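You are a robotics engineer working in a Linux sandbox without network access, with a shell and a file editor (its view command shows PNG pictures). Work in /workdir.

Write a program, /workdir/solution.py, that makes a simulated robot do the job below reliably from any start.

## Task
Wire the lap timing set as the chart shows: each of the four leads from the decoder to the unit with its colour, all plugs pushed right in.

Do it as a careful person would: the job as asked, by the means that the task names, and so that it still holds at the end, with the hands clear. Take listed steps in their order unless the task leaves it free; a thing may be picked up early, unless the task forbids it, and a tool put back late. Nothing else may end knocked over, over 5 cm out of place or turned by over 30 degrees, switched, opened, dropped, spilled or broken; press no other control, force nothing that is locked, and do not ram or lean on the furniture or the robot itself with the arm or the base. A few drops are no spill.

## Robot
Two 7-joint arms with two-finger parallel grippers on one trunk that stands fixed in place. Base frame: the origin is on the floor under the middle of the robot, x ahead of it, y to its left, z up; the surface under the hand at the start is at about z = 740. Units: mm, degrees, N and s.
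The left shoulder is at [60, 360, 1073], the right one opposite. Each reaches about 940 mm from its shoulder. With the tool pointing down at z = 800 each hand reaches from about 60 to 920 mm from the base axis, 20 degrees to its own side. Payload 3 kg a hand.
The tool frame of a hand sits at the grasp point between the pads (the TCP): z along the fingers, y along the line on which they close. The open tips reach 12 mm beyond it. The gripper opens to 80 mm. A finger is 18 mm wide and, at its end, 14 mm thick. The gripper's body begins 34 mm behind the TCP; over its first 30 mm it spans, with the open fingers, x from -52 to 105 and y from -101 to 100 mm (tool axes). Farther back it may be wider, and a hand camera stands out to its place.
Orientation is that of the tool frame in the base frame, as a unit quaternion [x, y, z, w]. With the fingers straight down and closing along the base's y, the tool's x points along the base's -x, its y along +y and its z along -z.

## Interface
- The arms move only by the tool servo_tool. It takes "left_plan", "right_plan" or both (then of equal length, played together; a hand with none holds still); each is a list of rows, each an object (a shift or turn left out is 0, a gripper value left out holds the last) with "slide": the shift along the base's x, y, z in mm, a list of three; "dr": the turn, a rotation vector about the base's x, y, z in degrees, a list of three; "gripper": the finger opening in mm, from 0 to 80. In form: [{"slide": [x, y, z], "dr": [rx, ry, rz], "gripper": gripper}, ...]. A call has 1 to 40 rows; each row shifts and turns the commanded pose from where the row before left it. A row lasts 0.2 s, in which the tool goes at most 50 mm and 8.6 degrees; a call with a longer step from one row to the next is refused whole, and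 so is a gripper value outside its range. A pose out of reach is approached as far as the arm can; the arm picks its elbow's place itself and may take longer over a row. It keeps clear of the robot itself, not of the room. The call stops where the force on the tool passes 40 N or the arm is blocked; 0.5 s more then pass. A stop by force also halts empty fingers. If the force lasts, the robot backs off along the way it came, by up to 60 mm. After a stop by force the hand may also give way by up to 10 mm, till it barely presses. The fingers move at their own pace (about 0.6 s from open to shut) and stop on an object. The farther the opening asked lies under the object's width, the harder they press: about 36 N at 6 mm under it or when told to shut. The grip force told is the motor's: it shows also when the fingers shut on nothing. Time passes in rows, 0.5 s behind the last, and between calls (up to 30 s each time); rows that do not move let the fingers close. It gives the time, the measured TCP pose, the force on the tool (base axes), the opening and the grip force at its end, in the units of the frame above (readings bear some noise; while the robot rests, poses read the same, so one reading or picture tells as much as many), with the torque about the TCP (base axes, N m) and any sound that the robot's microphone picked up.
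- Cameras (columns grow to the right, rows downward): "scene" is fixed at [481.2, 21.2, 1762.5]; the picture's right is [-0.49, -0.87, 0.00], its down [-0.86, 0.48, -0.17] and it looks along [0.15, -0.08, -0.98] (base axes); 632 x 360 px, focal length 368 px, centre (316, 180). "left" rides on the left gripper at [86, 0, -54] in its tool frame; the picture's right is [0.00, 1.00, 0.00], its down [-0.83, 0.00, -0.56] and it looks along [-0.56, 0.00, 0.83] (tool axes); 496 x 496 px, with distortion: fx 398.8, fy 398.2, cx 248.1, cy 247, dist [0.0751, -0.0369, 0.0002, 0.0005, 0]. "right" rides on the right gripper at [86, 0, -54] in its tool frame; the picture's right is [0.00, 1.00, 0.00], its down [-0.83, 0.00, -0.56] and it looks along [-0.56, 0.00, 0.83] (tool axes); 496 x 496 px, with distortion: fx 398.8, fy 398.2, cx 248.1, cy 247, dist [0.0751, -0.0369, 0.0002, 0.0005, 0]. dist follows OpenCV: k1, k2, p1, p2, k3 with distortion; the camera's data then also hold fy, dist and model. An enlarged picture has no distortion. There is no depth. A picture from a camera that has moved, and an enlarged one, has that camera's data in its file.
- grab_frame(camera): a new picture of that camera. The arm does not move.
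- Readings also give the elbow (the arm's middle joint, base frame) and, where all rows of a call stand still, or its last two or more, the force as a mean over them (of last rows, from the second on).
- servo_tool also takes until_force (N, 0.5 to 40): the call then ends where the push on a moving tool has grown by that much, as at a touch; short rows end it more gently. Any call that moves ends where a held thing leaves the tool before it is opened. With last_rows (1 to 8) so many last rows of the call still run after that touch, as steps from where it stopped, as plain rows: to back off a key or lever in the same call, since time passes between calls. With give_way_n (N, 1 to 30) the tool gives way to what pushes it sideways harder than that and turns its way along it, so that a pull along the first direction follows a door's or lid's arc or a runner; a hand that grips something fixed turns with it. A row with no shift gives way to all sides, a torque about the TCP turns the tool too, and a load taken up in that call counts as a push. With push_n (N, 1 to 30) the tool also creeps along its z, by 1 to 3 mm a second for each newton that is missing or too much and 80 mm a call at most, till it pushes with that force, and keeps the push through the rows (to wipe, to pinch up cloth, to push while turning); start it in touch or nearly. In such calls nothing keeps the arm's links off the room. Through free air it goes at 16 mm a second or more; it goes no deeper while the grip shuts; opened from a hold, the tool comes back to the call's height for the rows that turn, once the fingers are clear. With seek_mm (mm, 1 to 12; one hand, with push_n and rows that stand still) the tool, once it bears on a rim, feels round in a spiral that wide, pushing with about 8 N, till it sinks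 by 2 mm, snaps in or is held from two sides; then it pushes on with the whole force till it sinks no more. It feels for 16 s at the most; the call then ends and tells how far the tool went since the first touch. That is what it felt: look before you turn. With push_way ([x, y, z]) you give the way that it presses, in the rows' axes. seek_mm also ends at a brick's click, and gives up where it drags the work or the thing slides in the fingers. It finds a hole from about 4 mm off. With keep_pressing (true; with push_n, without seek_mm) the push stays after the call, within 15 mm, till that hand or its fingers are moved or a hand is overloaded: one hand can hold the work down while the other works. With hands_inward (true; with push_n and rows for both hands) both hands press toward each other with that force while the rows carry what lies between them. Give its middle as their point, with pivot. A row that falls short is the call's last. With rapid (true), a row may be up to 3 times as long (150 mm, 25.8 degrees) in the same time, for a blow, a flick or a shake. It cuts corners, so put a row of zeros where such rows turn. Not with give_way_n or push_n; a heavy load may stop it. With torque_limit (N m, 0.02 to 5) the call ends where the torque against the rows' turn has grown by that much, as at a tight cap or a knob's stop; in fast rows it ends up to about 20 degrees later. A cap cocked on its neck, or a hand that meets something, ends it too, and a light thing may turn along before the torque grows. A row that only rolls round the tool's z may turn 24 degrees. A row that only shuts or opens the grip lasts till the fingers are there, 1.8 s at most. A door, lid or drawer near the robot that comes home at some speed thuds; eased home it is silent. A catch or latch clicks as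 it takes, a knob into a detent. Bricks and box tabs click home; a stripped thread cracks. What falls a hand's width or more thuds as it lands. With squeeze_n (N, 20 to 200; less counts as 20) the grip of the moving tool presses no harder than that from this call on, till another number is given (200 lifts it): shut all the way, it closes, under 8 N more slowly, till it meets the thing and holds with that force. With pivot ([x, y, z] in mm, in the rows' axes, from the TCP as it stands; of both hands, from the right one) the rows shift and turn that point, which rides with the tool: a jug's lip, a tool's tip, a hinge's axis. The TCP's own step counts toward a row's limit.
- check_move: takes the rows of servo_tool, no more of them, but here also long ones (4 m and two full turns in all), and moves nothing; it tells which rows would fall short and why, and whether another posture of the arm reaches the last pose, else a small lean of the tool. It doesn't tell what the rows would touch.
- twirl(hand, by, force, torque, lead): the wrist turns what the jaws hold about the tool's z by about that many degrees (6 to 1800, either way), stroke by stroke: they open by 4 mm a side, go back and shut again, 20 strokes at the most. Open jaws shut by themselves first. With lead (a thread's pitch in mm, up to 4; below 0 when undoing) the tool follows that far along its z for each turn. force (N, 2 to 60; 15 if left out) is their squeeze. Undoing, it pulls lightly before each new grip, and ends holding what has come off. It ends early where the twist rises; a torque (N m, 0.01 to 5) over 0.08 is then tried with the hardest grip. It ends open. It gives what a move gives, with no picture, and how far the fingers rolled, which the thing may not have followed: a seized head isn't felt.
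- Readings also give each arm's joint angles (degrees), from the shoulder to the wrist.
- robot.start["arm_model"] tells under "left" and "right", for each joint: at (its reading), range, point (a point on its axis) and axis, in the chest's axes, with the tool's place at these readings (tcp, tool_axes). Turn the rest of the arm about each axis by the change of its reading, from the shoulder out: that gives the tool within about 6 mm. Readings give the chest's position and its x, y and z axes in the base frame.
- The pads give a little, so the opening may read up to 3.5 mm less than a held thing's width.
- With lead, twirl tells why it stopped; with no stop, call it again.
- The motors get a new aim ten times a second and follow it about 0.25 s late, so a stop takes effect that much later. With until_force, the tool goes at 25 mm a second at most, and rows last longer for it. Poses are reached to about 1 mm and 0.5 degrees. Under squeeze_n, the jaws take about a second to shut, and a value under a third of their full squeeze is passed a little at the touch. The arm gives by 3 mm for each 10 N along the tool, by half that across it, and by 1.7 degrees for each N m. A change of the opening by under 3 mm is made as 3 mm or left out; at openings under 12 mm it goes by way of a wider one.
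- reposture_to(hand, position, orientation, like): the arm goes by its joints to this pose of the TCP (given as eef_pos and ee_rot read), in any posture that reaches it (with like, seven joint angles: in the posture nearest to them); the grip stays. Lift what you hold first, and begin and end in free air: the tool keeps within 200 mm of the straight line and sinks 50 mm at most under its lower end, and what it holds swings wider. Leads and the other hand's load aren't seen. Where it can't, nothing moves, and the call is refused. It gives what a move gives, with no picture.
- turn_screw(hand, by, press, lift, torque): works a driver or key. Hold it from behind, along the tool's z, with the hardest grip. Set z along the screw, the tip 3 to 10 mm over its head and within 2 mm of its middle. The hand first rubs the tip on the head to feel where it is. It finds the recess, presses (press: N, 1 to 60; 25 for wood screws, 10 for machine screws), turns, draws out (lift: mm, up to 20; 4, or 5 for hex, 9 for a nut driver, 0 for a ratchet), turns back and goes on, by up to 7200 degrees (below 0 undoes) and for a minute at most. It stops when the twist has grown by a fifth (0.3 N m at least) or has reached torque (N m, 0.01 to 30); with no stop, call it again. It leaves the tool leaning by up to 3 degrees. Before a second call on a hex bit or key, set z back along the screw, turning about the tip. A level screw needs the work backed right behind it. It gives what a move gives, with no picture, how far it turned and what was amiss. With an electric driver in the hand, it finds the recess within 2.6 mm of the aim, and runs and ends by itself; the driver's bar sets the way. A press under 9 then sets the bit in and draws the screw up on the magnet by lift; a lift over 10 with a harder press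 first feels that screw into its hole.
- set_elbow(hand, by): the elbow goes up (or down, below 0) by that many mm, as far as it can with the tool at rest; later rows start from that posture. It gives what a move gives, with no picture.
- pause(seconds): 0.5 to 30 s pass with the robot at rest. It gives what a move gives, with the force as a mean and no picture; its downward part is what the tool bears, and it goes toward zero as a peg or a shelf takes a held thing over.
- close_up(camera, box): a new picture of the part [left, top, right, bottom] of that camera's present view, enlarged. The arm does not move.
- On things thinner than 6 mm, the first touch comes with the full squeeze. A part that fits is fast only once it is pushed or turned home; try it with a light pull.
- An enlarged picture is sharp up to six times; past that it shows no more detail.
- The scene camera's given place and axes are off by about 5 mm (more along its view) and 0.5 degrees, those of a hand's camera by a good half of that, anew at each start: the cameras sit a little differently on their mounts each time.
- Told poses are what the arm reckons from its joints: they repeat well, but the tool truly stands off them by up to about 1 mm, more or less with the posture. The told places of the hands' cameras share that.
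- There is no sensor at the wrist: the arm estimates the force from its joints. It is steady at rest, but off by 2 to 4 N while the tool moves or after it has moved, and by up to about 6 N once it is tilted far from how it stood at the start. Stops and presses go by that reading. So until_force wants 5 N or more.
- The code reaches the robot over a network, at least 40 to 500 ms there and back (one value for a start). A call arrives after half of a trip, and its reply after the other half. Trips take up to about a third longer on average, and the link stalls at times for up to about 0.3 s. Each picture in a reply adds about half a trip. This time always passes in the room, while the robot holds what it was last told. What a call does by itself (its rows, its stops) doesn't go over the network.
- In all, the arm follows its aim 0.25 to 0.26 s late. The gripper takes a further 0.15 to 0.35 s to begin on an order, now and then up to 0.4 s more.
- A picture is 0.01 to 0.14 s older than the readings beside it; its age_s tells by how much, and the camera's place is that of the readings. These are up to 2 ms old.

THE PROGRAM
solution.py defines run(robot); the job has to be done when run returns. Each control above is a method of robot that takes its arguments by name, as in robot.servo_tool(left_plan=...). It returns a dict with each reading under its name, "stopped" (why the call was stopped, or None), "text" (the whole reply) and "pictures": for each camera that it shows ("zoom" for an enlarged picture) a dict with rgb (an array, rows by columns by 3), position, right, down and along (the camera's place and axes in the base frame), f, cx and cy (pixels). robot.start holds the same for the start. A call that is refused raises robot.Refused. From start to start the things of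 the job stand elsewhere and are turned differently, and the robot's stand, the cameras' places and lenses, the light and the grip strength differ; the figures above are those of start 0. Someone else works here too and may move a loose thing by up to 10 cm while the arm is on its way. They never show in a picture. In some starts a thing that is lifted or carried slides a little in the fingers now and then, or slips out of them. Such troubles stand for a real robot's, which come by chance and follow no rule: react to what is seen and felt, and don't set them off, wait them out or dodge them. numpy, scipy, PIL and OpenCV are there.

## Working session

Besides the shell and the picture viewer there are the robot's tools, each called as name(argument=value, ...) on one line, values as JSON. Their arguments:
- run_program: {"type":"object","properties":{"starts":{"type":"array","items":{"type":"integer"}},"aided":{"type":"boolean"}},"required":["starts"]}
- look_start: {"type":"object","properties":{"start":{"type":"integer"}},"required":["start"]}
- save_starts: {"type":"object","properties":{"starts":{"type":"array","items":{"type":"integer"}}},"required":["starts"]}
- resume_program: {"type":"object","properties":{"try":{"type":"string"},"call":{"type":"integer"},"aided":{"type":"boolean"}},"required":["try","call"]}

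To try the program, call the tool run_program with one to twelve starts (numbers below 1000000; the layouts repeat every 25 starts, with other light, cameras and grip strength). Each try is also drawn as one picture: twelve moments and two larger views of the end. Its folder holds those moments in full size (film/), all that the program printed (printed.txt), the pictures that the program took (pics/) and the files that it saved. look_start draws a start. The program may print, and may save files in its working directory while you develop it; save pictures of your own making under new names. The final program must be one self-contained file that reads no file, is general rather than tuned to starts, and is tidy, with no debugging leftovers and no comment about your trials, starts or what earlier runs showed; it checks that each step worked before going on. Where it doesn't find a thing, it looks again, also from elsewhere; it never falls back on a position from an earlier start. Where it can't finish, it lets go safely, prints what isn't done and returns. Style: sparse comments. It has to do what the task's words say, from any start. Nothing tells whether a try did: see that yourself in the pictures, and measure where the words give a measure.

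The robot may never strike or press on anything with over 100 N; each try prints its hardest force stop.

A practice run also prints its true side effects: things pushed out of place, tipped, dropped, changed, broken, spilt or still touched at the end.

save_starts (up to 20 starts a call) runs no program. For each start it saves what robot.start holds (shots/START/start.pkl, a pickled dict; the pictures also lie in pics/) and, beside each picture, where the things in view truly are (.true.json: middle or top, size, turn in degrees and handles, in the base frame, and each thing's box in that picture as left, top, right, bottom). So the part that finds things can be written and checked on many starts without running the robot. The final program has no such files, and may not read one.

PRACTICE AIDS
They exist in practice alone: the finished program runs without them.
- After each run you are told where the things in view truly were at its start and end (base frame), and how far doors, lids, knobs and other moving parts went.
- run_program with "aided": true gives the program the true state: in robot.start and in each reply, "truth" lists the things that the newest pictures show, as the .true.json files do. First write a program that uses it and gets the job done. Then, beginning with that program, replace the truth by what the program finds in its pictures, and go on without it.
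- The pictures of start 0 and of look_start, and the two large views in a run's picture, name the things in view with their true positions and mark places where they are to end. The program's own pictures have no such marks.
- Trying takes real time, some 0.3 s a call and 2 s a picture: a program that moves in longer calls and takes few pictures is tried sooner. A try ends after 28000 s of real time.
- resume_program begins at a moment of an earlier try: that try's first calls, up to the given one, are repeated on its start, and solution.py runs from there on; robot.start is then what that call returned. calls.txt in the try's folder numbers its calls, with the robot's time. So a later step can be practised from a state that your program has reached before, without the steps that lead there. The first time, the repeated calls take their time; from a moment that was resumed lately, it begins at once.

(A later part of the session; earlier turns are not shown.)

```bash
                self.move(hand, [], grip=25)

    def run(self):
        self.find_sockets()
        for _ in range(MAX_STEPS):
            try:
                self.release()
                self.survey()
                if not self.step():
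                    return
            except Mishap as mishap:
                log('!! MISHAP', mishap)  #dbg
                print(f'Trying again: {mishap}.')


def run(robot):
    job = Job(robot)
    try:
        job.run()
        job.release()
    except Mishap as mishap:
        print(f'Stopped: {mishap}.')
    left = [str(socket) for socket in job.sockets if not (socket.filled and socket.home)]
    if left or not job.sockets:
        print('Not done:', ', '.join(left) or 'no lead is wired')
    else:
        print('All four leads are wired and pushed home.')
E
cat > src/d_near.py <<'E'
@dataclass(eq=False)
class Socket:
    """filled: a plug sits in it; home: that plug is known to be right in."""
    colour: str
    point: np.ndarray
    yaw: float
    on_decoder: bool
    filled: bool = False
    home: bool = False

    def __post_init__(self):
        self.inward, self.left = heading(self.yaw), heading(self.yaw + 90)

    def __str__(self):
        return f"{self.colour} socket of the {'decoder' if self.on_decoder else 'unit'}"

    def shows_plug(self, view):
        top = np.mgrid[-22:-7:5, -5:6:5, 4:5].reshape(3, -1).T @ np.array([self.inward, self.left, UP])
        return (view.sample(view.colour[self.colour], (self.point + top)[None]) > 0.15).mean() > 0.55


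def sockets_from(sightings):
    """The eight sockets from the labels in several pictures; none unless they make up the whole set."""
    everything = [(colour, point) for labels in sightings for colour, point in labels]
    if len(everything) < 8:
        return []
    face = np.median([point[0] for _, point in everything])
    rows = [np.array([p for _, p in labels if abs(p[0] - face) < 25]).reshape(-1, 3) for labels in sightings]
    offsets = np.vstack([row - row.mean(0) for row in rows if len(row)])
    slope = offsets[:, 0] @ offsets[:, 1] / (offsets[:, 1] @ offsets[:, 1] + 1)
    origin = np.vstack(rows).mean(0)
    places = {colour: [] for colour in HUES}
    for colour, point in everything:
        if abs(point[0] - face) < 25:
            same = [group for group in places[colour] if abs(group[0] - point[1]) < 15]
            (same[0] if same else places[colour]).append(point[1] if same else [point[1]])
    if any(len(groups) != 2 for groups in places.values()):
        return []
    pairs = {colour: sorted(map(np.mean, groups), reverse=True) for colour, groups in places.items()}
    decoder = min(itertools.product(*pairs.values()), key=np.ptp)
    return [Socket(colour, np.array([origin[0] + slope * (y - origin[1]), y, TABLE + SOCKET_Z]),
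                   -np.degrees(slope), y in decoder) for colour, pair in pairs.items() for y in pair]


def fit_socket(view, socket, reach=5.0):
    """The middle of the socket's dark mouth, and how clearly it showed."""
    across, high = HOLE[socket.colour]
    if socket.colour in ROUND:
        angle = np.linspace(0, 2 * np.pi, 32, endpoint=False)
        normals = np.c_[np.cos(angle), np.sin(angle)]
        rim = normals * across
    else:
        run = np.linspace(-0.8, 0.8, 10)
        rim = np.vstack([np.c_[run * across, np.full(10, s * high)] for s in (1, -1)]
                        + [np.c_[np.full(10, s * across), run * high] for s in (1, -1)])
        normals = np.repeat([[0, 1], [0, -1], [1, 0], [-1, 0]], 10, axis=0)
    plane = np.array([socket.left, UP])
    bright = cv2.GaussianBlur(np.log(view.rgb.mean(2) + 15), (0, 0), 1.2)

    def best(around, span, step, width):
        shifts = around + np.mgrid[-span:span + 0.01:step, -span:span + 0.01:step].reshape(2, -1).T
        outer, inner = (view.sample(bright, socket.point + (shifts[:, None] + rim + k * width * normals) @ plane)
                        for k in (1, -1))
        score = np.tanh(3 * (outer - inner)).mean(1)
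        top = score > score.max() - 0.03
        top &= norm(shifts - shifts[score.argmax()]) < 1
        return shifts[top].mean(0), score.max()

    shift, _ = best(np.zeros(2), reach, 0.2, 0.45)
    shift, score = best(shift, 0.6, 0.05, 0.4)
    return socket.point + shift @ plane, score


def find_cord(view, colour, point, yaw):
    """The middle of the cord that runs near this point along yaw, or None."""
    across = np.arange(-14, 14.1, 0.25)
    spots = level(point, TABLE + 2) + across[:, None, None] * heading(yaw + 90) + np.arange(-4, 5)[:, None] * heading(yaw)
    profile = gaussian_filter1d(view.sample(view.cover[colour], spots).mean(1), 5)
    best = np.argmax(profile - 0.01 * np.abs(across))
    return spots[best, 4] if profile[best] > 0.4 else None


@dataclass
class Held:
    """A plug in the fingers: its middle and rotation in the tool frame."""
    colour: str
    middle: np.ndarray
    rotation: Rot
    gap: float
    tilt: float

    def tip(self):
        return self.middle + self.rotation.apply([BODY[0] + TIP[self.colour], 0, 0])


def refit_held(view, held, hand):
    """How far the held plug seems to have moved (ahead, left, up, pitch), and the misfit."""
    frame = turned(bearing(hand.rotation.apply(UP)))
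    middle, rotation = hand.position + hand.rotation.apply(held.middle), hand.rotation * held.rotation

    def place(x):
        return middle + frame.apply(x[:3] * [2, 1, 1]), Rot.from_rotvec(frame.apply([0, -2 * x[3], 0]), True) * rotation

    x, misfit = fit_outline(view, held.colour, place, np.zeros(4), [BODY_SHAPE], (1.5, 0.6, 0.25, 0.1),
                            prior=lambda x: [0.1 * x[0], 0.25 * x[3]])
    return x * [2, 1, 1, 2], misfit


E
cat >> src/f_plan.py <<'E'
def read_scene(hands, sockets, views):
    """Notes which sockets are filled, and finds the loose plugs and the cords."""
    centre = np.mean([s.point for s in sockets if s.on_decoder], axis=0)
    low, high = (250, centre[1] - 600), (centre[0] - 3, centre[1] + 560)
    bench, grid = Map(views, low, high), bench_grid(low, high, TABLE + 10)
    sides = [v.shows(grid) & ((grid[..., 1] - centre[1]) * hand.sign > -45) for v, hand in zip(views, hands)]

    def nearest_view(point):
        return min(views, key=lambda v: abs(v.position[1] - point[1]))

    def on_map(point):
        view = nearest_view(point)
        return view.meet(view.project(point), UP * (TABLE + 3))

    leads = {}
    for colour in HUES:
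        pair = [s for s in sockets if s.colour == colour]
        for socket in pair:
            socket.filled = socket.filled and socket.shows_plug(nearest_view(socket.point))
            socket.home &= socket.filled
        found = [(plug.misfit + 0.05 * (view is not nearest_view(plug.middle)), plug)
                 for view, side in zip(views, sides) for plug in find_plugs(view, colour, grid, side)]
        plugs = []
        for _, plug in sorted(found, key=lambda f: f[0]):
            if plug.middle[0] < centre[0] - 12 and all(norm(plug.middle - p.middle) > 13 for p in plugs):
                plugs.append(plug)
        plugs = plugs[:sum(not s.filled for s in pair)]
        ends = [p.boot() for p in plugs] + [on_map(s.point - 45 * s.inward) for s in pair if s.filled]
        lead = leads[colour] = Lead(colour, pair, plugs)
        if len(ends) == 2:
            lead.cord = bench.trace(colour, *ends)
        if len(plugs) == 2:
            bend = lead.cord[len(lead.cord) // 2]
            if np.cross(plugs[0].middle - bend, plugs[1].middle - bend)[2] > 0:
                plugs.reverse()
    hidden = {c: bench.hidden_by(c, lead.cord) for c, lead in leads.items() if lead.cord is not None}
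    for colour, covers in hidden.items():
        leads[colour].under = {c for c, mm in covers.items() if mm >= 2 and mm > hidden.get(c, {}).get(colour, 0)}
    return Scene(hands, sockets, leads, bench)


E
python - <<'E'
s=open('/workdir/src/b_see.py').read()
a=s.index("    def points(self):"); b=s.index("def fit_lying")
s=s[:a]+"""    def boot(self):
        return self.middle - (BODY[0] + BOOT) * heading(self.yaw)


"""+s[b:]
s=s.replace("@dataclass\nclass Plug","@dataclass(eq=False)\nclass Plug")
s=s.replace("Rot.from_rotvec([0, 0, x[3] / 50]).as_matrix(), -cost(x, 1.0)","Rot.from_rotvec([0, 0, x[3] / 50]).as_matrix()")
s=s.replace("np.linalg.norm(grid - grid[peak], axis=2)","norm(grid - grid[peak])")
open('/workdir/src/b_see.py','w').write(s)
s=open('/workdir/src/f_plan.py').read()
s=s.replace("@dataclass\nclass Lead","@dataclass(eq=False)\nclass Lead")
s=s.replace('''    def would_cover(self''','''    def far_end(self, plug):
        """Where the lead's other plug is."""
        ends = [p.middle for p in self.plugs if p is not plug]
        ends += [s.point - BODY[0] * s.inward for s in self.sockets if s.filled]
        return ends[0] if ends else plug.middle - 0.5 * CORD * heading(plug.yaw)

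    def would_cover(self''')
open('/workdir/src/f_plan.py','w').write(s)
s=open('/workdir/dev.py').read()
s=s.replace("m,roll,sc=fit_mount","m,roll=fit_mount")
open('/workdir/dev.py','w').write(s)
E
cat > dbg.py <<'E'
import time as _time
np.set_printoptions(precision=1, suppress=True, linewidth=250)
_log = open('log.txt', 'w'); _n = [0]
def log(*a):
    print(*a, file=_log, flush=True)
def log_reply(job, plans, r):
    h = next(iter(plans))
    ex = [l[:150] for l in r['text'].split('\n') if not l.startswith(('left_', 'right_', 'chest', 'time', 'left joints', 'right joints', 'stops so'))]
    log('  t%.1f' % r['time'], h.side[0], h.position, 'F', h.force, 'g', h.gap, r[h.side + '_gripper_force'], 'j', [round(j) for j in r[h.side + '_joint angles']], 'ely', round(r['left_elbow'][1]), ex or '')
def log_scene(job):
    sc = job.scene; m = sc.map
    BGR = {'red': (0, 0, 220), 'yellow': (0, 190, 230), 'green': (0, 170, 0), 'blue': (220, 80, 0)}
    log('scene %d' % _n[0], ' | '.join('%s %s %s len %s under %s' % (c[0], ''.join('H' if s.home else 'f' if s.filled else '-' for s in l.sockets), [(*np.round(p.middle[:2]).astype(int).tolist(), int(p.yaw), round(float(p.misfit), 2)) for p in l.plugs], None if l.cord is None else len(l.cord) * 4 - 4, ''.join(u[0] for u in l.under)) for c, l in sc.leads.items()))
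    im = np.full(m.grid.shape, 255, np.uint8)
    for c, l in sc.leads.items():
        im[m.shown[c]] = BGR[c]
    for c, l in sc.leads.items():
        if l.cord is not None: im[m.cells(l.cord[::2])] = 0
    im = np.ascontiguousarray(im[::-1, ::-1])[:, 60:-60].copy()
    cv2.putText(im, str(_n[0]), (3, 14), 0, 0.5, (0, 0, 0), 1); cv2.rectangle(im, (0, 0), im.shape[1::-1], (0, 0, 0), 1)
    cv2.imwrite('map%02d.png' % _n[0], im); _n[0] += 1
E
cat > build.sh <<'E'
#!/bin/bash
# build.sh [final]
cd /workdir
if [ "$1" = final ]; then cat src/[a-y]_*.py | grep -v '#dbg' > solution.py; else cat src/[a-y]_*.py dbg.py $1 > solution.py; fi
python -c "import ast;ast.parse(open('solution.py').read())" && wc -l solution.py
E
chmod +x build.sh; ./build.sh; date
```

```text
1183 solution.py
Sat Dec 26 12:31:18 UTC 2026
```

run_program(starts=[15,0,3,9])

```text
start 15: the program ran to its end; ended at 282 s after 229 calls; force stops 0; side effects: none; picture: runs/011_start15/film.png
truly, at the start (base frame, mm): red lead middle [578.0, -53.0, 743.0]; red plug middle [697.0, -48.0, 746.0], turned -104.0 degrees; red plug middle [680.0, -116.0, 746.0], turned -104.0 degrees; yellow lead middle [505.0, 259.0, 743.0]; yellow plug middle [624.0, 277.0, 746.0], turned -99.0 degrees; yellow plug middle [614.0, 207.0, 746.0], turned -99.0 degrees; blue lead middle [551.0, 106.0, 743.0]; blue plug middle [668.0, 78.0, 746.0], turned -120.0 degrees; blue plug middle [633.0, 18.0, 746.0], turned -120.0 degrees; green lead middle [604.0, -342.0, 743.0]; green plug middle [676.0, -247.0, 746.0], turned -54.0 degrees; green plug middle [716.0, -304.0, 746.0], turned -54.0 degrees
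truly, at the end (base frame, mm): red lead middle [653.0, 133.0, 764.0]; red plug middle [751.0, 250.0, 780.0], turned -90.0 degrees; red plug middle [752.0, 15.0, 780.0], turned -90.0 degrees; yellow lead middle [640.0, 99.0, 759.0]; yellow plug middle [753.0, 150.0, 780.0], turned -89.0 degrees; yellow plug middle [754.0, 55.0, 780.0], turned -90.0 degrees; blue lead middle [640.0, -118.0, 760.0]; blue plug middle [753.0, -65.0, 780.0], turned -90.0 degrees; blue plug middle [753.0, -170.0, 780.0], turned -91.0 degrees; green lead middle [657.0, -150.0, 760.0]; green plug middle [750.0, -25.0, 780.0], turned -89.0 degrees; green plug middle [751.0, -274.0, 780.0], turned -92.0 degrees
All four leads are wired and pushed home.

start 0: the program ran to its end; ended at 479 s after 294 calls; force stops 0; side effects: none; picture: runs/011_start0/film.png
truly, at the start (base frame, mm): red lead middle [557.0, -21.0, 743.0]; red plug middle [674.0, -39.0, 746.0], turned -116.0 degrees; red plug middle [644.0, -102.0, 746.0], turned -116.0 degrees; yellow lead middle [475.0, 211.0, 744.0]; yellow plug middle [589.0, 251.0, 746.0], turned -88.0 degrees; yellow plug middle [592.0, 181.0, 747.0], turned -88.0 degrees; blue lead middle [581.0, 167.0, 743.0]; blue plug middle [700.0, 152.0, 746.0], turned -114.0 degrees; blue plug middle [672.0, 89.0, 746.0], turned -114.0 degrees; green lead middle [595.0, -323.0, 743.0]; green plug middle [696.0, -262.0, 746.0], turned -76.0 degrees; green plug middle [713.0, -329.0, 746.0], turned -76.0 degrees; wiring chart middle [950.0, -5.0, 926.0], turned -90.0 degrees
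truly, at the end (base frame, mm): red lead middle [653.0, 130.0, 766.0]; red plug middle [751.0, 250.0, 780.0], turned -89.0 degrees; red plug middle [751.0, 15.0, 780.0], turned -90.0 degrees; yellow lead middle [640.0, 110.0, 761.0]; yellow plug middle [753.0, 150.0, 780.0], turned -90.0 degrees; yellow plug middle [753.0, 55.0, 780.0], turned -91.0 degrees; blue lead middle [641.0, -123.0, 759.0]; blue plug middle [753.0, -65.0, 780.0], turned -90.0 degrees; blue plug middle [753.0, -170.0, 780.0], turned -90.0 degrees; green lead middle [656.0, -150.0, 765.0]; green plug middle [751.0, -25.0, 780.0], turned -89.0 degrees; green plug middle [751.0, -274.0, 780.0], turned -91.0 degrees
Trying again: the blue cord was missed.
Trying again: something is in the way of the blue plug.
Trying again: the plug did not enter the blue socket of the decoder.
All four leads are wired and pushed home.

start 3: the program ran to its end; ended at 992 s after 522 calls; force stops 0; side effects: none; picture: runs/011_start3/film.png
truly, at the start (base frame, mm): red lead middle [573.0, -162.0, 743.0]; red plug middle [671.0, -100.0, 746.0], turned -73.0 degrees; red plug middle [693.0, -160.0, 746.0], turned -78.0 degrees; yellow lead middle [450.0, 176.0, 743.0]; yellow plug middle [567.0, 206.0, 746.0], turned -92.0 degrees; yellow plug middle [564.0, 136.0, 746.0], turned -92.0 degrees; blue lead middle [521.0, 39.0, 743.0]; blue plug middle [633.0, 84.0, 746.0], turned -85.0 degrees; blue plug middle [639.0, 14.0, 746.0], turned -85.0 degrees; green lead middle [569.0, -242.0, 744.0]; green plug middle [687.0, -215.0, 746.0], turned -90.0 degrees; green plug middle [676.0, -282.0, 746.0], turned -97.0 degrees
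truly, at the end (base frame, mm): red lead middle [615.0, 1.0, 753.0]; red plug middle [752.0, 15.0, 780.0], turned -90.0 degrees; red plug middle [489.0, 54.0, 746.0], turned 71.0 degrees; yellow lead middle [640.0, 100.0, 760.0]; yellow plug middle [753.0, 150.0, 780.0], turned -89.0 degrees; yellow plug middle [753.0, 55.0, 780.0], turned -90.0 degrees; blue lead middle [640.0, -118.0, 760.0]; blue plug middle [752.0, -64.0, 780.0], turned -90.0 degrees; blue plug middle [752.0, -169.0, 780.0], turned -91.0 degrees; green lead middle [657.0, -149.0, 760.0]; green plug middle [751.0, -25.0, 780.0], turned -89.0 degrees; green plug middle [751.0, -274.0, 780.0], turned -92.0 degrees
Trying again: a pose was out of reach.
Trying again: a pose was out of reach.
Trying again: the red cord has moved.
Trying again: something is in the way of the red plug.
Trying again: something is in the way of the red plug.
Not done: red socket of the unit

start 9: the program ran to its end; ended at 343 s after 248 calls; force stops 0; side effects: none; picture: runs/011_start9/film.png
truly, at the start (base frame, mm): red lead middle [600.0, -78.0, 743.0]; red plug middle [707.0, -25.0, 746.0], turned -81.0 degrees; red plug middle [718.0, -95.0, 746.0], turned -81.0 degrees; yellow lead middle [583.0, 273.0, 743.0]; yellow plug middle [704.0, 273.0, 746.0], turned -107.0 degrees; yellow plug middle [683.0, 206.0, 746.0], turned -107.0 degrees; blue lead middle [597.0, 150.0, 743.0]; blue plug middle [715.0, 127.0, 746.0], turned -118.0 degrees; blue plug middle [683.0, 66.0, 746.0], turned -118.0 degrees; green lead middle [521.0, -234.0, 743.0]; green plug middle [634.0, -199.0, 746.0], turned -90.0 degrees; green plug middle [635.0, -269.0, 746.0], turned -90.0 degrees; wiring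 chart middle [950.0, -5.0, 926.0], turned -90.0 degrees
truly, at the end (base frame, mm): red lead middle [654.0, 132.0, 760.0]; red plug middle [751.0, 250.0, 780.0], turned -89.0 degrees; red plug middle [751.0, 15.0, 780.0], turned -89.0 degrees; yellow lead middle [640.0, 101.0, 761.0]; yellow plug middle [753.0, 150.0, 780.0], turned -90.0 degrees; yellow plug middle [753.0, 55.0, 780.0], turned -90.0 degrees; blue lead middle [641.0, -118.0, 760.0]; blue plug middle [754.0, -64.0, 780.0], turned -90.0 degrees; blue plug middle [753.0, -170.0, 780.0], turned -90.0 degrees; green lead middle [657.0, -152.0, 760.0]; green plug middle [751.0, -26.0, 780.0], turned -86.0 degrees; green plug middle [751.0, -274.0, 780.0], turned -91.0 degrees
Trying again: a pose was out of reach.
Trying again: a pose was out of reach.
All four leads are wired and pushed home.
```

```bash
cd /workdir && ls runs | tail -20 && wc -l src/* && cat src/a_head.py src/b_see.py
```

```text
002_start1
004_start0
005_start9
006_start9
007_start9
008_start15
009_start0
009_start12
009_start18
009_start5
010_start0
010_start12
010_start18
010_start5
011_start0
011_start15
011_start3
011_start9
   74 src/a_head.py
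  238 src/b_see.py
   69 src/c_map.py
  108 src/d_near.py
   88 src/e_arm.py
  229 src/f_plan.py
  356 src/g_job.py
 1162 total
"""Wires the lap timing set: each lead goes from the decoder to the unit with its colour."""
import itertools
from collections import Counter
from dataclasses import dataclass, field

import cv2
import numpy as np
from scipy.ndimage import gaussian_filter1d, map_coordinates
from scipy.optimize import least_squares, minimize
from scipy.sparse import csr_matrix
from scipy.sparse.csgraph import dijkstra
from scipy.spatial.transform import Rotation as Rot

UP = np.array([0.0, 0.0, 1.0])
TABLE = 740.0

# The kit, in mm. A plug's frame: origin in the middle of its body, x toward the tip, z up.
HUES = {'red': (-20, 10), 'yellow': (32, 70), 'green': (105, 165), 'blue': (200, 240)}
BODY = np.array([13.0, 8.0, 6.5])
BOOT = 10.0
TIP = {'red': 10.0, 'yellow': 14.0, 'green': 9.0, 'blue': 13.0}
HOLE = {'red': (3.3, 3.3), 'yellow': (2.2, 2.2), 'green': (6.8, 2.8), 'blue': (6.7, 4.6)}
ROUND = ('red', 'yellow')
CORD, CORD_STEP = 372.0, 4.0
LABEL_Z, SOCKET_Z = 21.0, 40.0
DECODER = (94.0, 70.0)
UNITS = {'red': (43.0, 70.0), 'yellow': (37.0, 115.0), 'green': (43.0, 70.0), 'blue': (48.0, 125.0)}

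# The hand: camera axes in the tool frame, the TCP in camera axes, and the outline of a pad.
MOUNT = np.array([[0, 1, 0], [-0.827, 0, -0.5622], [-0.5622, 0, 0.827]])
TCP_IN_CAMERA = np.array([0.0, 40.8, 93.2])
PAD = np.array([[9.0, 9.2, 9.4], [5.5, 0, 12.1], [2.5, 0, 12.3], [1.7, 0, 10.3], [-3.0, 0, 12.2],
                [-6.8, 0, 11.3], [-8.8, 0, 6.0], [-5.4, 0, 1.5], [-8.9, 0, 1.4], [-9.1, 0, -5.0],
                [-8.3, 7.9, -5.5], [9.3, 7.7, -5.8], [8.7, 9.2, -5.2]])


class Mishap(Exception):
    """A step didn't work out."""


def others(colour):
    return [c for c in HUES if c != colour]


def norm(vector):
    return np.linalg.norm(vector, axis=-1)


def level(point, z):
    return np.array([point[0], point[1], z])


def bearing(vector):
    return np.degrees(np.arctan2(vector[1], vector[0]))


def wrap(angle):
    return (angle + 180.0) % 360.0 - 180.0


def heading(yaw):
    return np.array([np.cos(np.radians(yaw)), np.sin(np.radians(yaw)), 0.0])


def turned(yaw, pitch=0.0, roll=0.0):
    """A frame turned by yaw, its x raised by pitch, rolled about that x."""
    return Rot.from_euler('ZYX', [yaw, -pitch, roll], degrees=True)


def hand_pose(yaw, tilt):
    """Fingers down and leaning toward the heading by tilt, the camera behind them."""
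    return turned(yaw, tilt) * Rot.from_quat([0, 1, 0, 0])


# ---------------------------------------------------------------- seeing

class View:
    """A picture with its camera, and how strongly each pixel shows each lead's colour."""

    def __init__(self, picture, position, axes, gains):
        self.position, self.axes = np.asarray(position, float), np.asarray(axes, float)
        self.focal = np.array([picture['f'], picture.get('fy', picture['f'])], float)
        self.centre = np.array([picture['cx'], picture['cy']], float)
        self.dist = np.asarray(picture.get('dist', np.zeros(5)), float)
        self.rgb = picture['rgb'].astype(np.float32) * np.float32(gains)
        self.size = np.array(self.rgb.shape[1::-1])
        hsv = cv2.cvtColor(cv2.GaussianBlur(self.rgb, (0, 0), 0.6) / 255, cv2.COLOR_RGB2HSV)
        hue = (hsv[..., 0] + 60) % 360 - 60
        vivid = hsv[..., 1] * hsv[..., 2] / (hsv[..., 2] + 0.04)
        self.colour = {c: np.where((hue > lo) & (hue < hi), vivid, 0).astype(np.float32)
                       for c, (lo, hi) in HUES.items()}
        self.cover = {}
        for colour, strength in self.colour.items():
            full = np.clip(cv2.dilate(strength, np.ones((5, 5))), 0.32, 0.7)
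            self.cover[colour] = np.clip((strength / full - 0.5) / 0.5 + 0.5, 0, 1)

    def project(self, points):
        q = (np.asarray(points, float) - self.position) @ self.axes.T
        n = q[..., :2] / np.maximum(q[..., 2:], 1.0)
        r2 = np.minimum((n ** 2).sum(-1, keepdims=True), 1.0)
        return n * (1 + self.dist[0] * r2 + self.dist[1] * r2 ** 2) * self.focal + self.centre

    def rays(self, pixels):
        seen = (np.asarray(pixels, float) - self.centre) / self.focal
        n = seen
        for _ in range(4):
            r2 = (n ** 2).sum(-1, keepdims=True)
            n = seen / (1 + self.dist[0] * r2 + self.dist[1] * r2 ** 2)
        return n @ self.axes[:2] + self.axes[2]

    def meet(self, pixels, point, normal=UP):
        """Where the pixels' rays meet a plane."""
        rays = self.rays(pixels)
        return self.position + rays * (((point - self.position) @ normal) / (rays @ normal))[..., None]

    def shows(self, points, margin=3):
        uv = self.project(points)
        return ((uv > margin) & (uv < self.size - margin)).all(-1)

    def sample(self, image, points):
        uv = self.project(points).astype(np.float32)
        return cv2.remap(image, uv[..., 0], uv[..., 1], cv2.INTER_LINEAR)


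def white_gains(picture):
    """Channel gains that make the bench, which fills most of the picture, neutral."""
    grey = np.median(picture['rgb'][:picture['rgb'].shape[0] // 2].reshape(-1, 3), axis=0)
    return grey.mean() / grey


def fit_mount(pictures, gap):
    """Finds the TCP in camera axes and the camera's roll from the outlines of the open pads."""
    bright = np.max([p['rgb'].max(2) for p in pictures], axis=0)
    bright = cv2.GaussianBlur(np.log(bright + 12.0), (0, 0), 0.8)
    view = View(pictures[0], np.zeros(3), np.eye(3), np.ones(3))
    points, ahead, sides = [], [], []
    for side in (1, -1):
        outline = ((PAD + [0, gap / 2, 0]) * [1, side, 1]) @ MOUNT.T
        for a, b in zip(outline, np.roll(outline, -1, 0)):
            count = max(1, int(np.linalg.norm((b - a)[:2]) / 0.8))
            for share in (np.arange(count) + 0.5) / count:
                points.append(a + (b - a) * share)
                ahead.append(a + (b - a) * (share + 0.01))
                sides.append(side)
    points = np.array(points)
    along = view.project(np.array(ahead) + TCP_IN_CAMERA) - view.project(points + TCP_IN_CAMERA)
    outward = np.c_[-along[:, 1], along[:, 0]] * (sides / np.linalg.norm(along, axis=1))[:, None]

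    def cost(x, width):
        c, s = np.cos(x[3] / 50), np.sin(x[3] / 50)
        uv = view.project((points + TCP_IN_CAMERA + x[:3]) @ np.array([[c, s, 0], [-s, c, 0], [0, 0, 1]]))
        outer, inner = (map_coordinates(bright, (uv + k * width * outward).T[::-1], order=1, mode='nearest')
                        for k in (1, -1))
        return -np.tanh(outer - inner).mean()

    grid = itertools.product(np.arange(-8, 8.1), np.arange(-8, 8.1), np.arange(-10, 10.1, 2.5), [0])
    x = min(map(np.array, grid), key=lambda g: cost(g, 3))
    for width in (2.5, 1.0):
        simplex = x + np.vstack([np.zeros(4), 0.5 * np.eye(4)])
        x = minimize(cost, x, args=(width,), method='Nelder-Mead',
                     options={'initial_simplex': simplex, 'xatol': 0.01}).x
    return TCP_IN_CAMERA + x[:3], Rot.from_rotvec([0, 0, x[3] / 50]).as_matrix()


def find_labels(view):
    """The coloured labels under the sockets, as (colour, middle)."""
    found = []
    for colour, strength in view.colour.items():
        mask = cv2.morphologyEx((strength > 0.2).astype(np.uint8), cv2.MORPH_CLOSE, np.ones((3, 5)))
        for outline in cv2.findContours(mask, cv2.RETR_EXTERNAL, cv2.CHAIN_APPROX_NONE)[0]:
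            pixels = outline[:, 0].astype(float)
            if len(pixels) < 24 or pixels.min() < 2 or (pixels > view.size - 3).any():
                continue
            if view.rays(pixels)[:, 2].max() > -0.2:
                continue
            rough = view.meet(pixels.mean(0), UP * (TABLE + LABEL_Z))
            flat = view.meet(pixels, rough, heading(0))
            low, high = flat.min(0), flat.max(0)
            width, height = (high - low)[1:]
            filled = cv2.contourArea(cv2.convexHull(flat[:, 1:].astype(np.float32))) / max(width * height, 1)
            if 27 < width < 39 and 7.5 < height < 18 and filled > 0.72:
                found.append((colour, view.meet(view.project((low + high) / 2), UP * (TABLE + LABEL_Z))))
    return found


def rounded_box(half, radius):
    bevel = radius * np.array([[0, 1, 1], [1, 0, 1], [1, 1, 0], [0.3, 0.3, 1], [0.3, 1, 0.3], [1, 0.3, 0.3]])
    return np.array([(half - b) * s for b in bevel for s in itertools.product((1, -1), repeat=3)])


def cone(x0, r0, x1, r1):
    ring = np.linspace(0, 2 * np.pi, 8, endpoint=False)
    return np.vstack([np.c_[np.full(8, x), r * np.cos(ring), r * np.sin(ring)] for x, r in ((x0, r0), (x1, r1))])


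BODY_SHAPE = rounded_box(BODY, 1.5)
BOOT_SHAPE = cone(-BODY[0], 4.1, -BODY[0] - BOOT, 2.8)
CORD_SHAPE = cone(-BODY[0] - BOOT, 2.0, -BODY[0] - BOOT - 7, 2.0)
MARK_SHAPE = np.array([[x, y, BODY[2]] for x in (3.0, 13.0) for y in (-2.0, 2.0)])


def outside(corners, pixels):
    """How far the pixels lie outside the convex hull of the corners; below 0 inside."""
    hull = corners[cv2.convexHull(corners.astype(np.float32), returnPoints=False)[:, 0]]
    edges = np.roll(hull, -1, 0) - hull
    normals = np.c_[edges[:, 1], -edges[:, 0]] / (np.linalg.norm(edges, axis=1)[:, None] + 1e-9)
    return (pixels @ normals.T - (hull * normals).sum(1)).max(1)


def fit_outline(view, colour, place, x, shapes, blurs, prior=lambda x: []):
    """Fits place(x) = (middle, rotation) so that the shapes cover the colour. Gives x and the misfit."""
    def distance(x, pixels, parts=shapes):
        middle, rotation = place(x)
        frame = rotation.as_matrix()
        return np.min([outside(view.project(middle + part @ frame.T), pixels) for part in parts], axis=0)

    scale = view.focal[0] / ((place(x)[0] - view.position) @ view.axes[2])
    misfit = 1.0
    for blur in blurs:
        soft = max(blur * scale, 0.45)
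        middle, rotation = place(x)
        corners = view.project(middle + rotation.apply(np.vstack(shapes)))
        band = max(4 * soft, 2.5 * scale)
        low = np.maximum(corners.min(0) - band, 0).astype(int)
        high = np.minimum(corners.max(0) + band + 1, view.size).astype(int)
        if (high - low).min() < 8:
            return x, 1.0
        step = max(1, int(1.5 * soft))
        pixels = np.mgrid[low[0]:high[0]:step, low[1]:high[1]:step].reshape(2, -1).T
        pixels = pixels[np.abs(distance(x, pixels)) < band]
        hidden = sum(s[pixels[:, 1], pixels[:, 0]] > 0.35 for c, s in view.colour.items() if c != colour) > 0
        skip = hidden & (distance(x, pixels) < 0)
        if colour == 'blue':
            skip |= distance(x, pixels, [MARK_SHAPE]) < 0.7 * scale
        pixels = pixels[~skip]
        if len(pixels) < 30:
            return x, 1.0
        shown = view.cover[colour][pixels[:, 1], pixels[:, 0]]

        def residuals(x):
            cover = 0.5 - 0.5 * np.tanh(distance(x, pixels) / (1.5 * soft))
            return np.r_[(cover - shown) * 30 / np.sqrt(len(pixels)), prior(x)]

        x = x + least_squares(lambda d: residuals(x + d - 10), np.full(len(x), 10.0), diff_step=0.004,
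                              max_nfev=10, xtol=1e-3, ftol=1e-4).x - 10
        misfit = np.sum(residuals(x)[:len(pixels)] ** 2) / 900 * band / (2.5 * scale)
    return x, misfit


@dataclass(eq=False)
class Plug:
    """A plug that lies on the bench; roll is 0 with its upper face up."""
    colour: str
    middle: np.ndarray
    yaw: float
    roll: float
    misfit: float

    def boot(self):
        return self.middle - (BODY[0] + BOOT) * heading(self.yaw)


def fit_lying(view, colour, middle, yaws, rolls=(0.0,)):
    def placer(roll):
        height = TABLE + (BODY[1] if roll % 180 else BODY[2])
        return lambda x: (np.array([x[0], x[1], height]), turned(3 * x[2], 0, roll))

    def boot_shown(x):
        middle, rotation = placer(0)(x)
        spots = np.mgrid[-26:-18:5j, -1.5:1.5:3j, 0:0:1j].reshape(3, -1).T
        return view.sample(view.cover[colour], (middle + rotation.apply(spots))[None]).mean()

    shapes = [BODY_SHAPE, BOOT_SHAPE, CORD_SHAPE]
    starts = [np.array([middle[0], middle[1], yaw / 3]) for yaw in yaws]
    x, _ = min((fit_outline(view, colour, placer(0), s, shapes[:1], (1.2, 0.5)) for s in starts), key=lambda f: f[1])
    x = max((x, x + [0, 0, 60]), key=boot_shown)
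    fits = [(roll, *fit_outline(view, colour, placer(roll), x, shapes, (0.5, 0.2))) for roll in rolls]
    roll, x, misfit = min(fits, key=lambda f: f[2])
    return Plug(colour, placer(roll)(x)[0], wrap(3 * x[2]), roll, misfit)


def bench_grid(low, high, z, step=1.0):
    x, y = np.mgrid[low[0]:high[0]:step, low[1]:high[1]:step]
    return np.dstack([x, y, np.full(x.shape, z)])


def find_plugs(view, colour, grid, allowed, rolls=(0.0,)):
    """The plugs of a colour that lie on the allowed part of a 1 mm grid."""
    mask = ((view.sample(view.colour[colour], grid) > 0.2) & allowed).astype(np.uint8)
    mask = cv2.morphologyEx(mask, cv2.MORPH_CLOSE, cv2.getStructuringElement(cv2.MORPH_ELLIPSE, (6, 6)))
    depth = cv2.distanceTransform(mask, cv2.DIST_L2, 5)
    plugs = []
    for _ in range(4):
        peak = np.unravel_index(depth.argmax(), depth.shape)
        if depth[peak] < 5.5:
            break
        around = norm(grid - grid[peak]) < 17
        core = grid[around & (depth > 3.5)][:, :2]
        axis = np.linalg.eigh(np.cov(core.T))[1][:, 1]
        yaw = np.degrees(np.arctan2(axis[1], axis[0]))
        plug = fit_lying(view, colour, core.mean(0), [yaw], rolls)
        if plug.misfit > 0.06:
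            other = fit_lying(view, colour, core.mean(0), yaw + np.array([45, 90, 135]), rolls)
            plug = min(plug, other, key=lambda p: p.misfit)
        depth[around] = 0
        if plug.misfit < 0.2 and all(np.linalg.norm(plug.middle - p.middle) > 12 for p in plugs):
            plugs.append(plug)
            local = (grid - plug.middle) @ turned(plug.yaw).as_matrix()
            depth[(np.abs(local[..., 0] + 5) < 22) & (np.abs(local[..., 1]) < 11)] = 0
    return plugs
```

```bash
cd /workdir && cat src/c_map.py src/d_near.py src/e_arm.py
```

```text
def resampled(line, step):
    run = np.r_[0, np.cumsum(np.linalg.norm(np.diff(line, axis=0), axis=1))]
    at = np.linspace(0, run[-1], max(2, round(run[-1] / step) + 1))
    return np.column_stack([np.interp(at, run, line[:, k]) for k in range(line.shape[1])])


class Map:
    """The bench from above, in cells of 2 mm: where each colour shows."""
    CELL = 2.0

    def __init__(self, views, low, high):
        self.low = np.array(low[:2], float)
        self.grid = bench_grid(low, high, TABLE + 3, self.CELL)
        far = [np.where(v.shows(self.grid), np.abs(self.grid[..., 1] - v.position[1]), np.inf) for v in views]
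        near = [np.isfinite(f) & (f <= np.min(far, axis=0) + 24) for f in far]
        self.shown, self.distance = {}, {}
        for colour in HUES:
            strength = np.max([v.sample(v.colour[colour], self.grid) * n for v, n in zip(views, near)], axis=0)
            shown = cv2.morphologyEx(strength, cv2.MORPH_TOPHAT, np.ones((17, 17))) > 0.16
            _, parts, stats, _ = cv2.connectedComponentsWithStats(np.uint8(shown))
            self.shown[colour] = shown & (stats[parts, cv2.CC_STAT_AREA] >= 6)
            free = cv2.distanceTransform(np.uint8(~self.shown[colour]), cv2.DIST_L2, 5)
            self.distance[colour] = np.minimum(free, 500) * self.CELL

    def cells(self, points):
        cells = np.round((np.asarray(points)[..., :2] - self.low) / self.CELL).astype(int)
        return tuple(np.moveaxis(np.clip(cells, 0, np.array(self.grid.shape[:2]) - 1), -1, 0))

    def room(self, points, colours):
        """How far the points lie from anything of these colours."""
        cells = self.cells(points)
        return np.min([self.distance[c][cells] for c in colours], axis=0)

    def trace(self, colour, start, end):
        """The cord between two places, as points CORD_STEP apart."""
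        depth = cv2.distanceTransform(np.uint8(self.shown[colour]), cv2.DIST_L2, 3)
        crossed = cv2.dilate(np.uint8(sum(self.shown.values())), np.ones((3, 3)))
        cost = np.where(depth > 0, 1 + 0.5 / np.maximum(depth, 1), np.where(crossed, 6.0, 30.0))
        index = np.arange(cost.size).reshape(cost.shape)
        pairs = [(index[:-1], index[1:], 1.0), (index[:, :-1], index[:, 1:], 1.0),
                 (index[:-1, :-1], index[1:, 1:], 1.41), (index[:-1, 1:], index[1:, :-1], 1.41)]
        a, b = (np.concatenate([pair[k].ravel() for pair in pairs]) for k in (0, 1))
        length = np.concatenate([np.full(pair[0].size, pair[2]) for pair in pairs])
        graph = csr_matrix((length * (cost.flat[a] + cost.flat[b]), (a, b)), shape=(cost.size,) * 2)
        ends = [index[self.cells(start)], index[self.cells(end)]]
        costs, before = dijkstra(graph, False, ends, True)
        places = self.grid.reshape(-1, 3)

        def way(k, cell):
            cells = [cell]
            while before[k, cells[-1]] >= 0:
                cells.append(before[k, cells[-1]])
            return cells

        path = way(1, ends[0])
        if len(path) * self.CELL < 0.7 * CORD:
            # A short cut over another lead: go by way of the farthest bit of this colour.
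            spread = sum(np.linalg.norm(places - places[e], axis=1) for e in ends)
            via = np.argmax(spread * (self.shown[colour].ravel() & (costs.sum(0) < 4 * CORD)))
            path = way(0, via)[::-1] + way(1, via)
        return resampled(gaussian_filter1d(places[path], 2, axis=0, mode='nearest'), CORD_STEP)

    def hidden_by(self, colour, cord):
        """For each other colour, how many mm of this cord it covers."""
        fine = resampled(cord, 1.0)
        hidden = self.room(fine, [colour]) > 0
        return {c: int((hidden & (self.room(fine, [c]) == 0)).sum()) for c in others(colour)}


@dataclass(eq=False)
class Socket:
    """filled: a plug sits in it; home: that plug is known to be right in."""
    colour: str
    point: np.ndarray
    yaw: float
    on_decoder: bool
    filled: bool = False
    home: bool = False

    def __post_init__(self):
        self.inward, self.left = heading(self.yaw), heading(self.yaw + 90)

    def __str__(self):
        return f"{self.colour} socket of the {'decoder' if self.on_decoder else 'unit'}"

    def shows_plug(self, view):
        top = np.mgrid[-22:-7:5, -5:6:5, 4:5].reshape(3, -1).T @ np.array([self.inward, self.left, UP])
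        return (view.sample(view.colour[self.colour], (self.point + top)[None]) > 0.15).mean() > 0.55


def sockets_from(sightings):
    """The eight sockets from the labels in several pictures; none unless they make up the whole set."""
    everything = [(colour, point) for labels in sightings for colour, point in labels]
    if len(everything) < 8:
        return []
    face = np.median([point[0] for _, point in everything])
    rows = [np.array([p for _, p in labels if abs(p[0] - face) < 25]).reshape(-1, 3) for labels in sightings]
    offsets = np.vstack([row - row.mean(0) for row in rows if len(row)])
    slope = offsets[:, 0] @ offsets[:, 1] / (offsets[:, 1] @ offsets[:, 1] + 1)
    origin = np.vstack(rows).mean(0)
    places = {colour: [] for colour in HUES}
    for colour, point in everything:
        if abs(point[0] - face) < 25:
            same = [group for group in places[colour] if abs(group[0] - point[1]) < 15]
            (same[0] if same else places[colour]).append(point[1] if same else [point[1]])
    if any(len(groups) != 2 for groups in places.values()):
        return []
    pairs = {colour: sorted(map(np.mean, groups), reverse=True) for colour, groups in places.items()}
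    decoder = min(itertools.product(*pairs.values()), key=np.ptp)
    return [Socket(colour, np.array([origin[0] + slope * (y - origin[1]), y, TABLE + SOCKET_Z]),
                   -np.degrees(slope), y in decoder) for colour, pair in pairs.items() for y in pair]


def fit_socket(view, socket, reach=5.0):
    """The middle of the socket's dark mouth, and how clearly it showed."""
    across, high = HOLE[socket.colour]
    if socket.colour in ROUND:
        angle = np.linspace(0, 2 * np.pi, 32, endpoint=False)
        normals = np.c_[np.cos(angle), np.sin(angle)]
        rim = normals * across
    else:
        run = np.linspace(-0.8, 0.8, 10)
        rim = np.vstack([np.c_[run * across, np.full(10, s * high)] for s in (1, -1)]
                        + [np.c_[np.full(10, s * across), run * high] for s in (1, -1)])
        normals = np.repeat([[0, 1], [0, -1], [1, 0], [-1, 0]], 10, axis=0)
    plane = np.array([socket.left, UP])
    bright = cv2.GaussianBlur(np.log(view.rgb.mean(2) + 15), (0, 0), 1.2)

    def best(around, span, step, width):
        shifts = around + np.mgrid[-span:span + 0.01:step, -span:span + 0.01:step].reshape(2, -1).T
        outer, inner = (view.sample(bright, socket.point + (shifts[:, None] + rim + k * width * normals) @ plane)
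                        for k in (1, -1))
        score = np.tanh(3 * (outer - inner)).mean(1)
        top = score > score.max() - 0.03
        top &= norm(shifts - shifts[score.argmax()]) < 1
        return shifts[top].mean(0), score.max()

    shift, _ = best(np.zeros(2), reach, 0.2, 0.45)
    shift, score = best(shift, 0.6, 0.05, 0.4)
    return socket.point + shift @ plane, score


def find_cord(view, colour, point, yaw):
    """The middle of the cord that runs near this point along yaw, or None."""
    across = np.arange(-14, 14.1, 0.25)
    spots = level(point, TABLE + 2) + across[:, None, None] * heading(yaw + 90) + np.arange(-4, 5)[:, None] * heading(yaw)
    profile = gaussian_filter1d(view.sample(view.cover[colour], spots).mean(1), 5)
    best = np.argmax(profile - 0.01 * np.abs(across))
    return spots[best, 4] if profile[best] > 0.4 else None


@dataclass
class Held:
    """A plug in the fingers: its middle and rotation in the tool frame."""
    colour: str
    middle: np.ndarray
    rotation: Rot
    gap: float
    tilt: float

    def tip(self):
        return self.middle + self.rotation.apply([BODY[0] + TIP[self.colour], 0, 0])


def refit_held(view, held, hand):
    """How far the held plug seems to have moved (ahead, left, up, pitch), and the misfit."""
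    frame = turned(bearing(hand.rotation.apply(UP)))
    middle, rotation = hand.position + hand.rotation.apply(held.middle), hand.rotation * held.rotation

    def place(x):
        return middle + frame.apply(x[:3] * [2, 1, 1]), Rot.from_rotvec(frame.apply([0, -2 * x[3], 0]), True) * rotation

    x, misfit = fit_outline(view, held.colour, place, np.zeros(4), [BODY_SHAPE], (1.5, 0.6, 0.25, 0.1),
                            prior=lambda x: [0.1 * x[0], 0.25 * x[3]])
    return x * [2, 1, 1, 2], misfit


# ---------------------------------------------------------------- moving

ROW_S = 0.2
FAST, BRISK, SLOW, CREEP = 230.0, 150.0, 70.0, 15.0
SIDES = {'left': 1, 'right': -1}


def hand_shape(gap):
    """Points on the gripper, its camera and the wrist, in the tool frame."""
    fingers = [[x, side * (gap / 2 + y), z] for z, thick in ((12, 9), (3, 12), (-6, 14), (-20, 20), (-34, 26))
               for x in (-9, 9) for y in (0, thick / 2, thick) for side in (1, -1)]
    body = [[side * x, y, z] for x, z in ((16, -35), (21, -50), (21, -75), (21, -100))
            for y in np.linspace(-101, 101, 21) for side in (1, -1)]
    blocks = [[x, y, z] for x, z in ((-29, -45), (-52, -45), (-52, -82), (96, -47), (76, -61), (109, -67))
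              for y in np.linspace(-21, 21, 5)]
    wrist = [[*(48 * heading(a)[:2]), z] for a in range(0, 360, 30) for z in (-105, -150, -210)]
    return np.array(fingers + body + blocks + wrist, float)


def clearance(boxes, position, rotation, gap):
    """The least distance from the hand to the boxes, each (middle, half size, yaw)."""
    points = position + rotation.apply(hand_shape(gap))
    least = np.inf
    for middle, half, yaw in boxes:
        beyond = np.abs((points - middle) @ np.array([heading(yaw), heading(yaw + 90), UP]).T) - half
        least = min(least, (norm(np.maximum(beyond, 0)) + np.minimum(beyond.max(1), 0)).min())
    return least


class Hand:
    """One arm with its camera."""

    def __init__(self, robot, side):
        self.robot, self.side, self.sign = robot, side, SIDES[side]
        self.read(robot.start)
        self.shoulder = np.add(robot.start['chest position'], robot.start['arm_model'][side]['point'][0])
        self.tcp_in_camera, self.roll, self.gains = TCP_IN_CAMERA, np.eye(3), np.ones(3)

    def read(self, reply):
        self.position = np.array(reply[f'{self.side}_eef_pos'], float)
        self.rotation = Rot.from_quat(reply[f'{self.side}_ee_rot'])
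        self.force = np.array(reply[f'{self.side}_wrist_force'], float)
        self.gap = float(reply[f'{self.side}_finger_gap'])

    def strain(self, position, rotation):
        """0 for an easy pose, 1 at the edge of what the arm can do with its elbow up."""
        upper, fore = 326.6, 392.8
        axis = rotation.apply(UP)
        flange = position - 207 * axis - self.shoulder
        lean = np.arctan2(axis @ heading(bearing(flange)), -axis[2])
        wrist = np.array([norm(flange[:2]) - 88 * np.cos(lean), flange[2] - 88 * np.sin(lean)])
        span = norm(wrist)
        opening = np.arccos(np.clip((fore ** 2 + span ** 2 - upper ** 2) / (2 * fore * span), -1, 1))
        bend = 78 + bearing(wrist) - np.degrees(opening + lean)
        across = -self.sign * bearing(flange)
        return max(0, (380 - span) / 120, (span - 540) / 150, -bend / 25, (across - 35) / 25)

    def rows(self, path, grip=None):
        """Rows from where the hand is through the path's (position, rotation, speed) points."""
        rows, position, rotation = [], self.position, self.rotation
        for goal, goal_rotation, speed in path:
            shift, turn = goal - position, (goal_rotation * rotation.inv()).as_rotvec(degrees=True)
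            count = int(max(1, np.ceil(norm(shift) / (speed * ROW_S)), np.ceil(norm(turn) / 8.4)))
            rows += [{'slide': (shift / count).tolist(), 'dr': (turn / count).tolist()} for _ in range(count)]
            position, rotation = goal, goal_rotation
        if grip is not None:
            rows = rows or [{}]
            rows[0]['gripper'] = float(grip)
        return rows

    def view(self, picture):
        axes = np.array([picture['right'], picture['down'], picture['along']], float)
        return View(picture, self.position - self.tcp_in_camera @ axes, self.roll @ axes, self.gains)

    def picture(self):
        return self.robot.grab_frame(camera=self.side)['pictures'][self.side]

    def look(self):
        return self.view(self.picture())

    def look_between_fingers(self):
        whole = self.robot.start['pictures'][self.side]
        left = int(whole['cx'] + whole['f'] * self.tcp_in_camera[0] / self.tcp_in_camera[2]) - 95
        bottom = whole['rgb'].shape[0]
        reply = self.robot.close_up(camera=self.side, box=[left, bottom - 190, left + 190, bottom])
        return self.view(reply['pictures']['zoom'])
```

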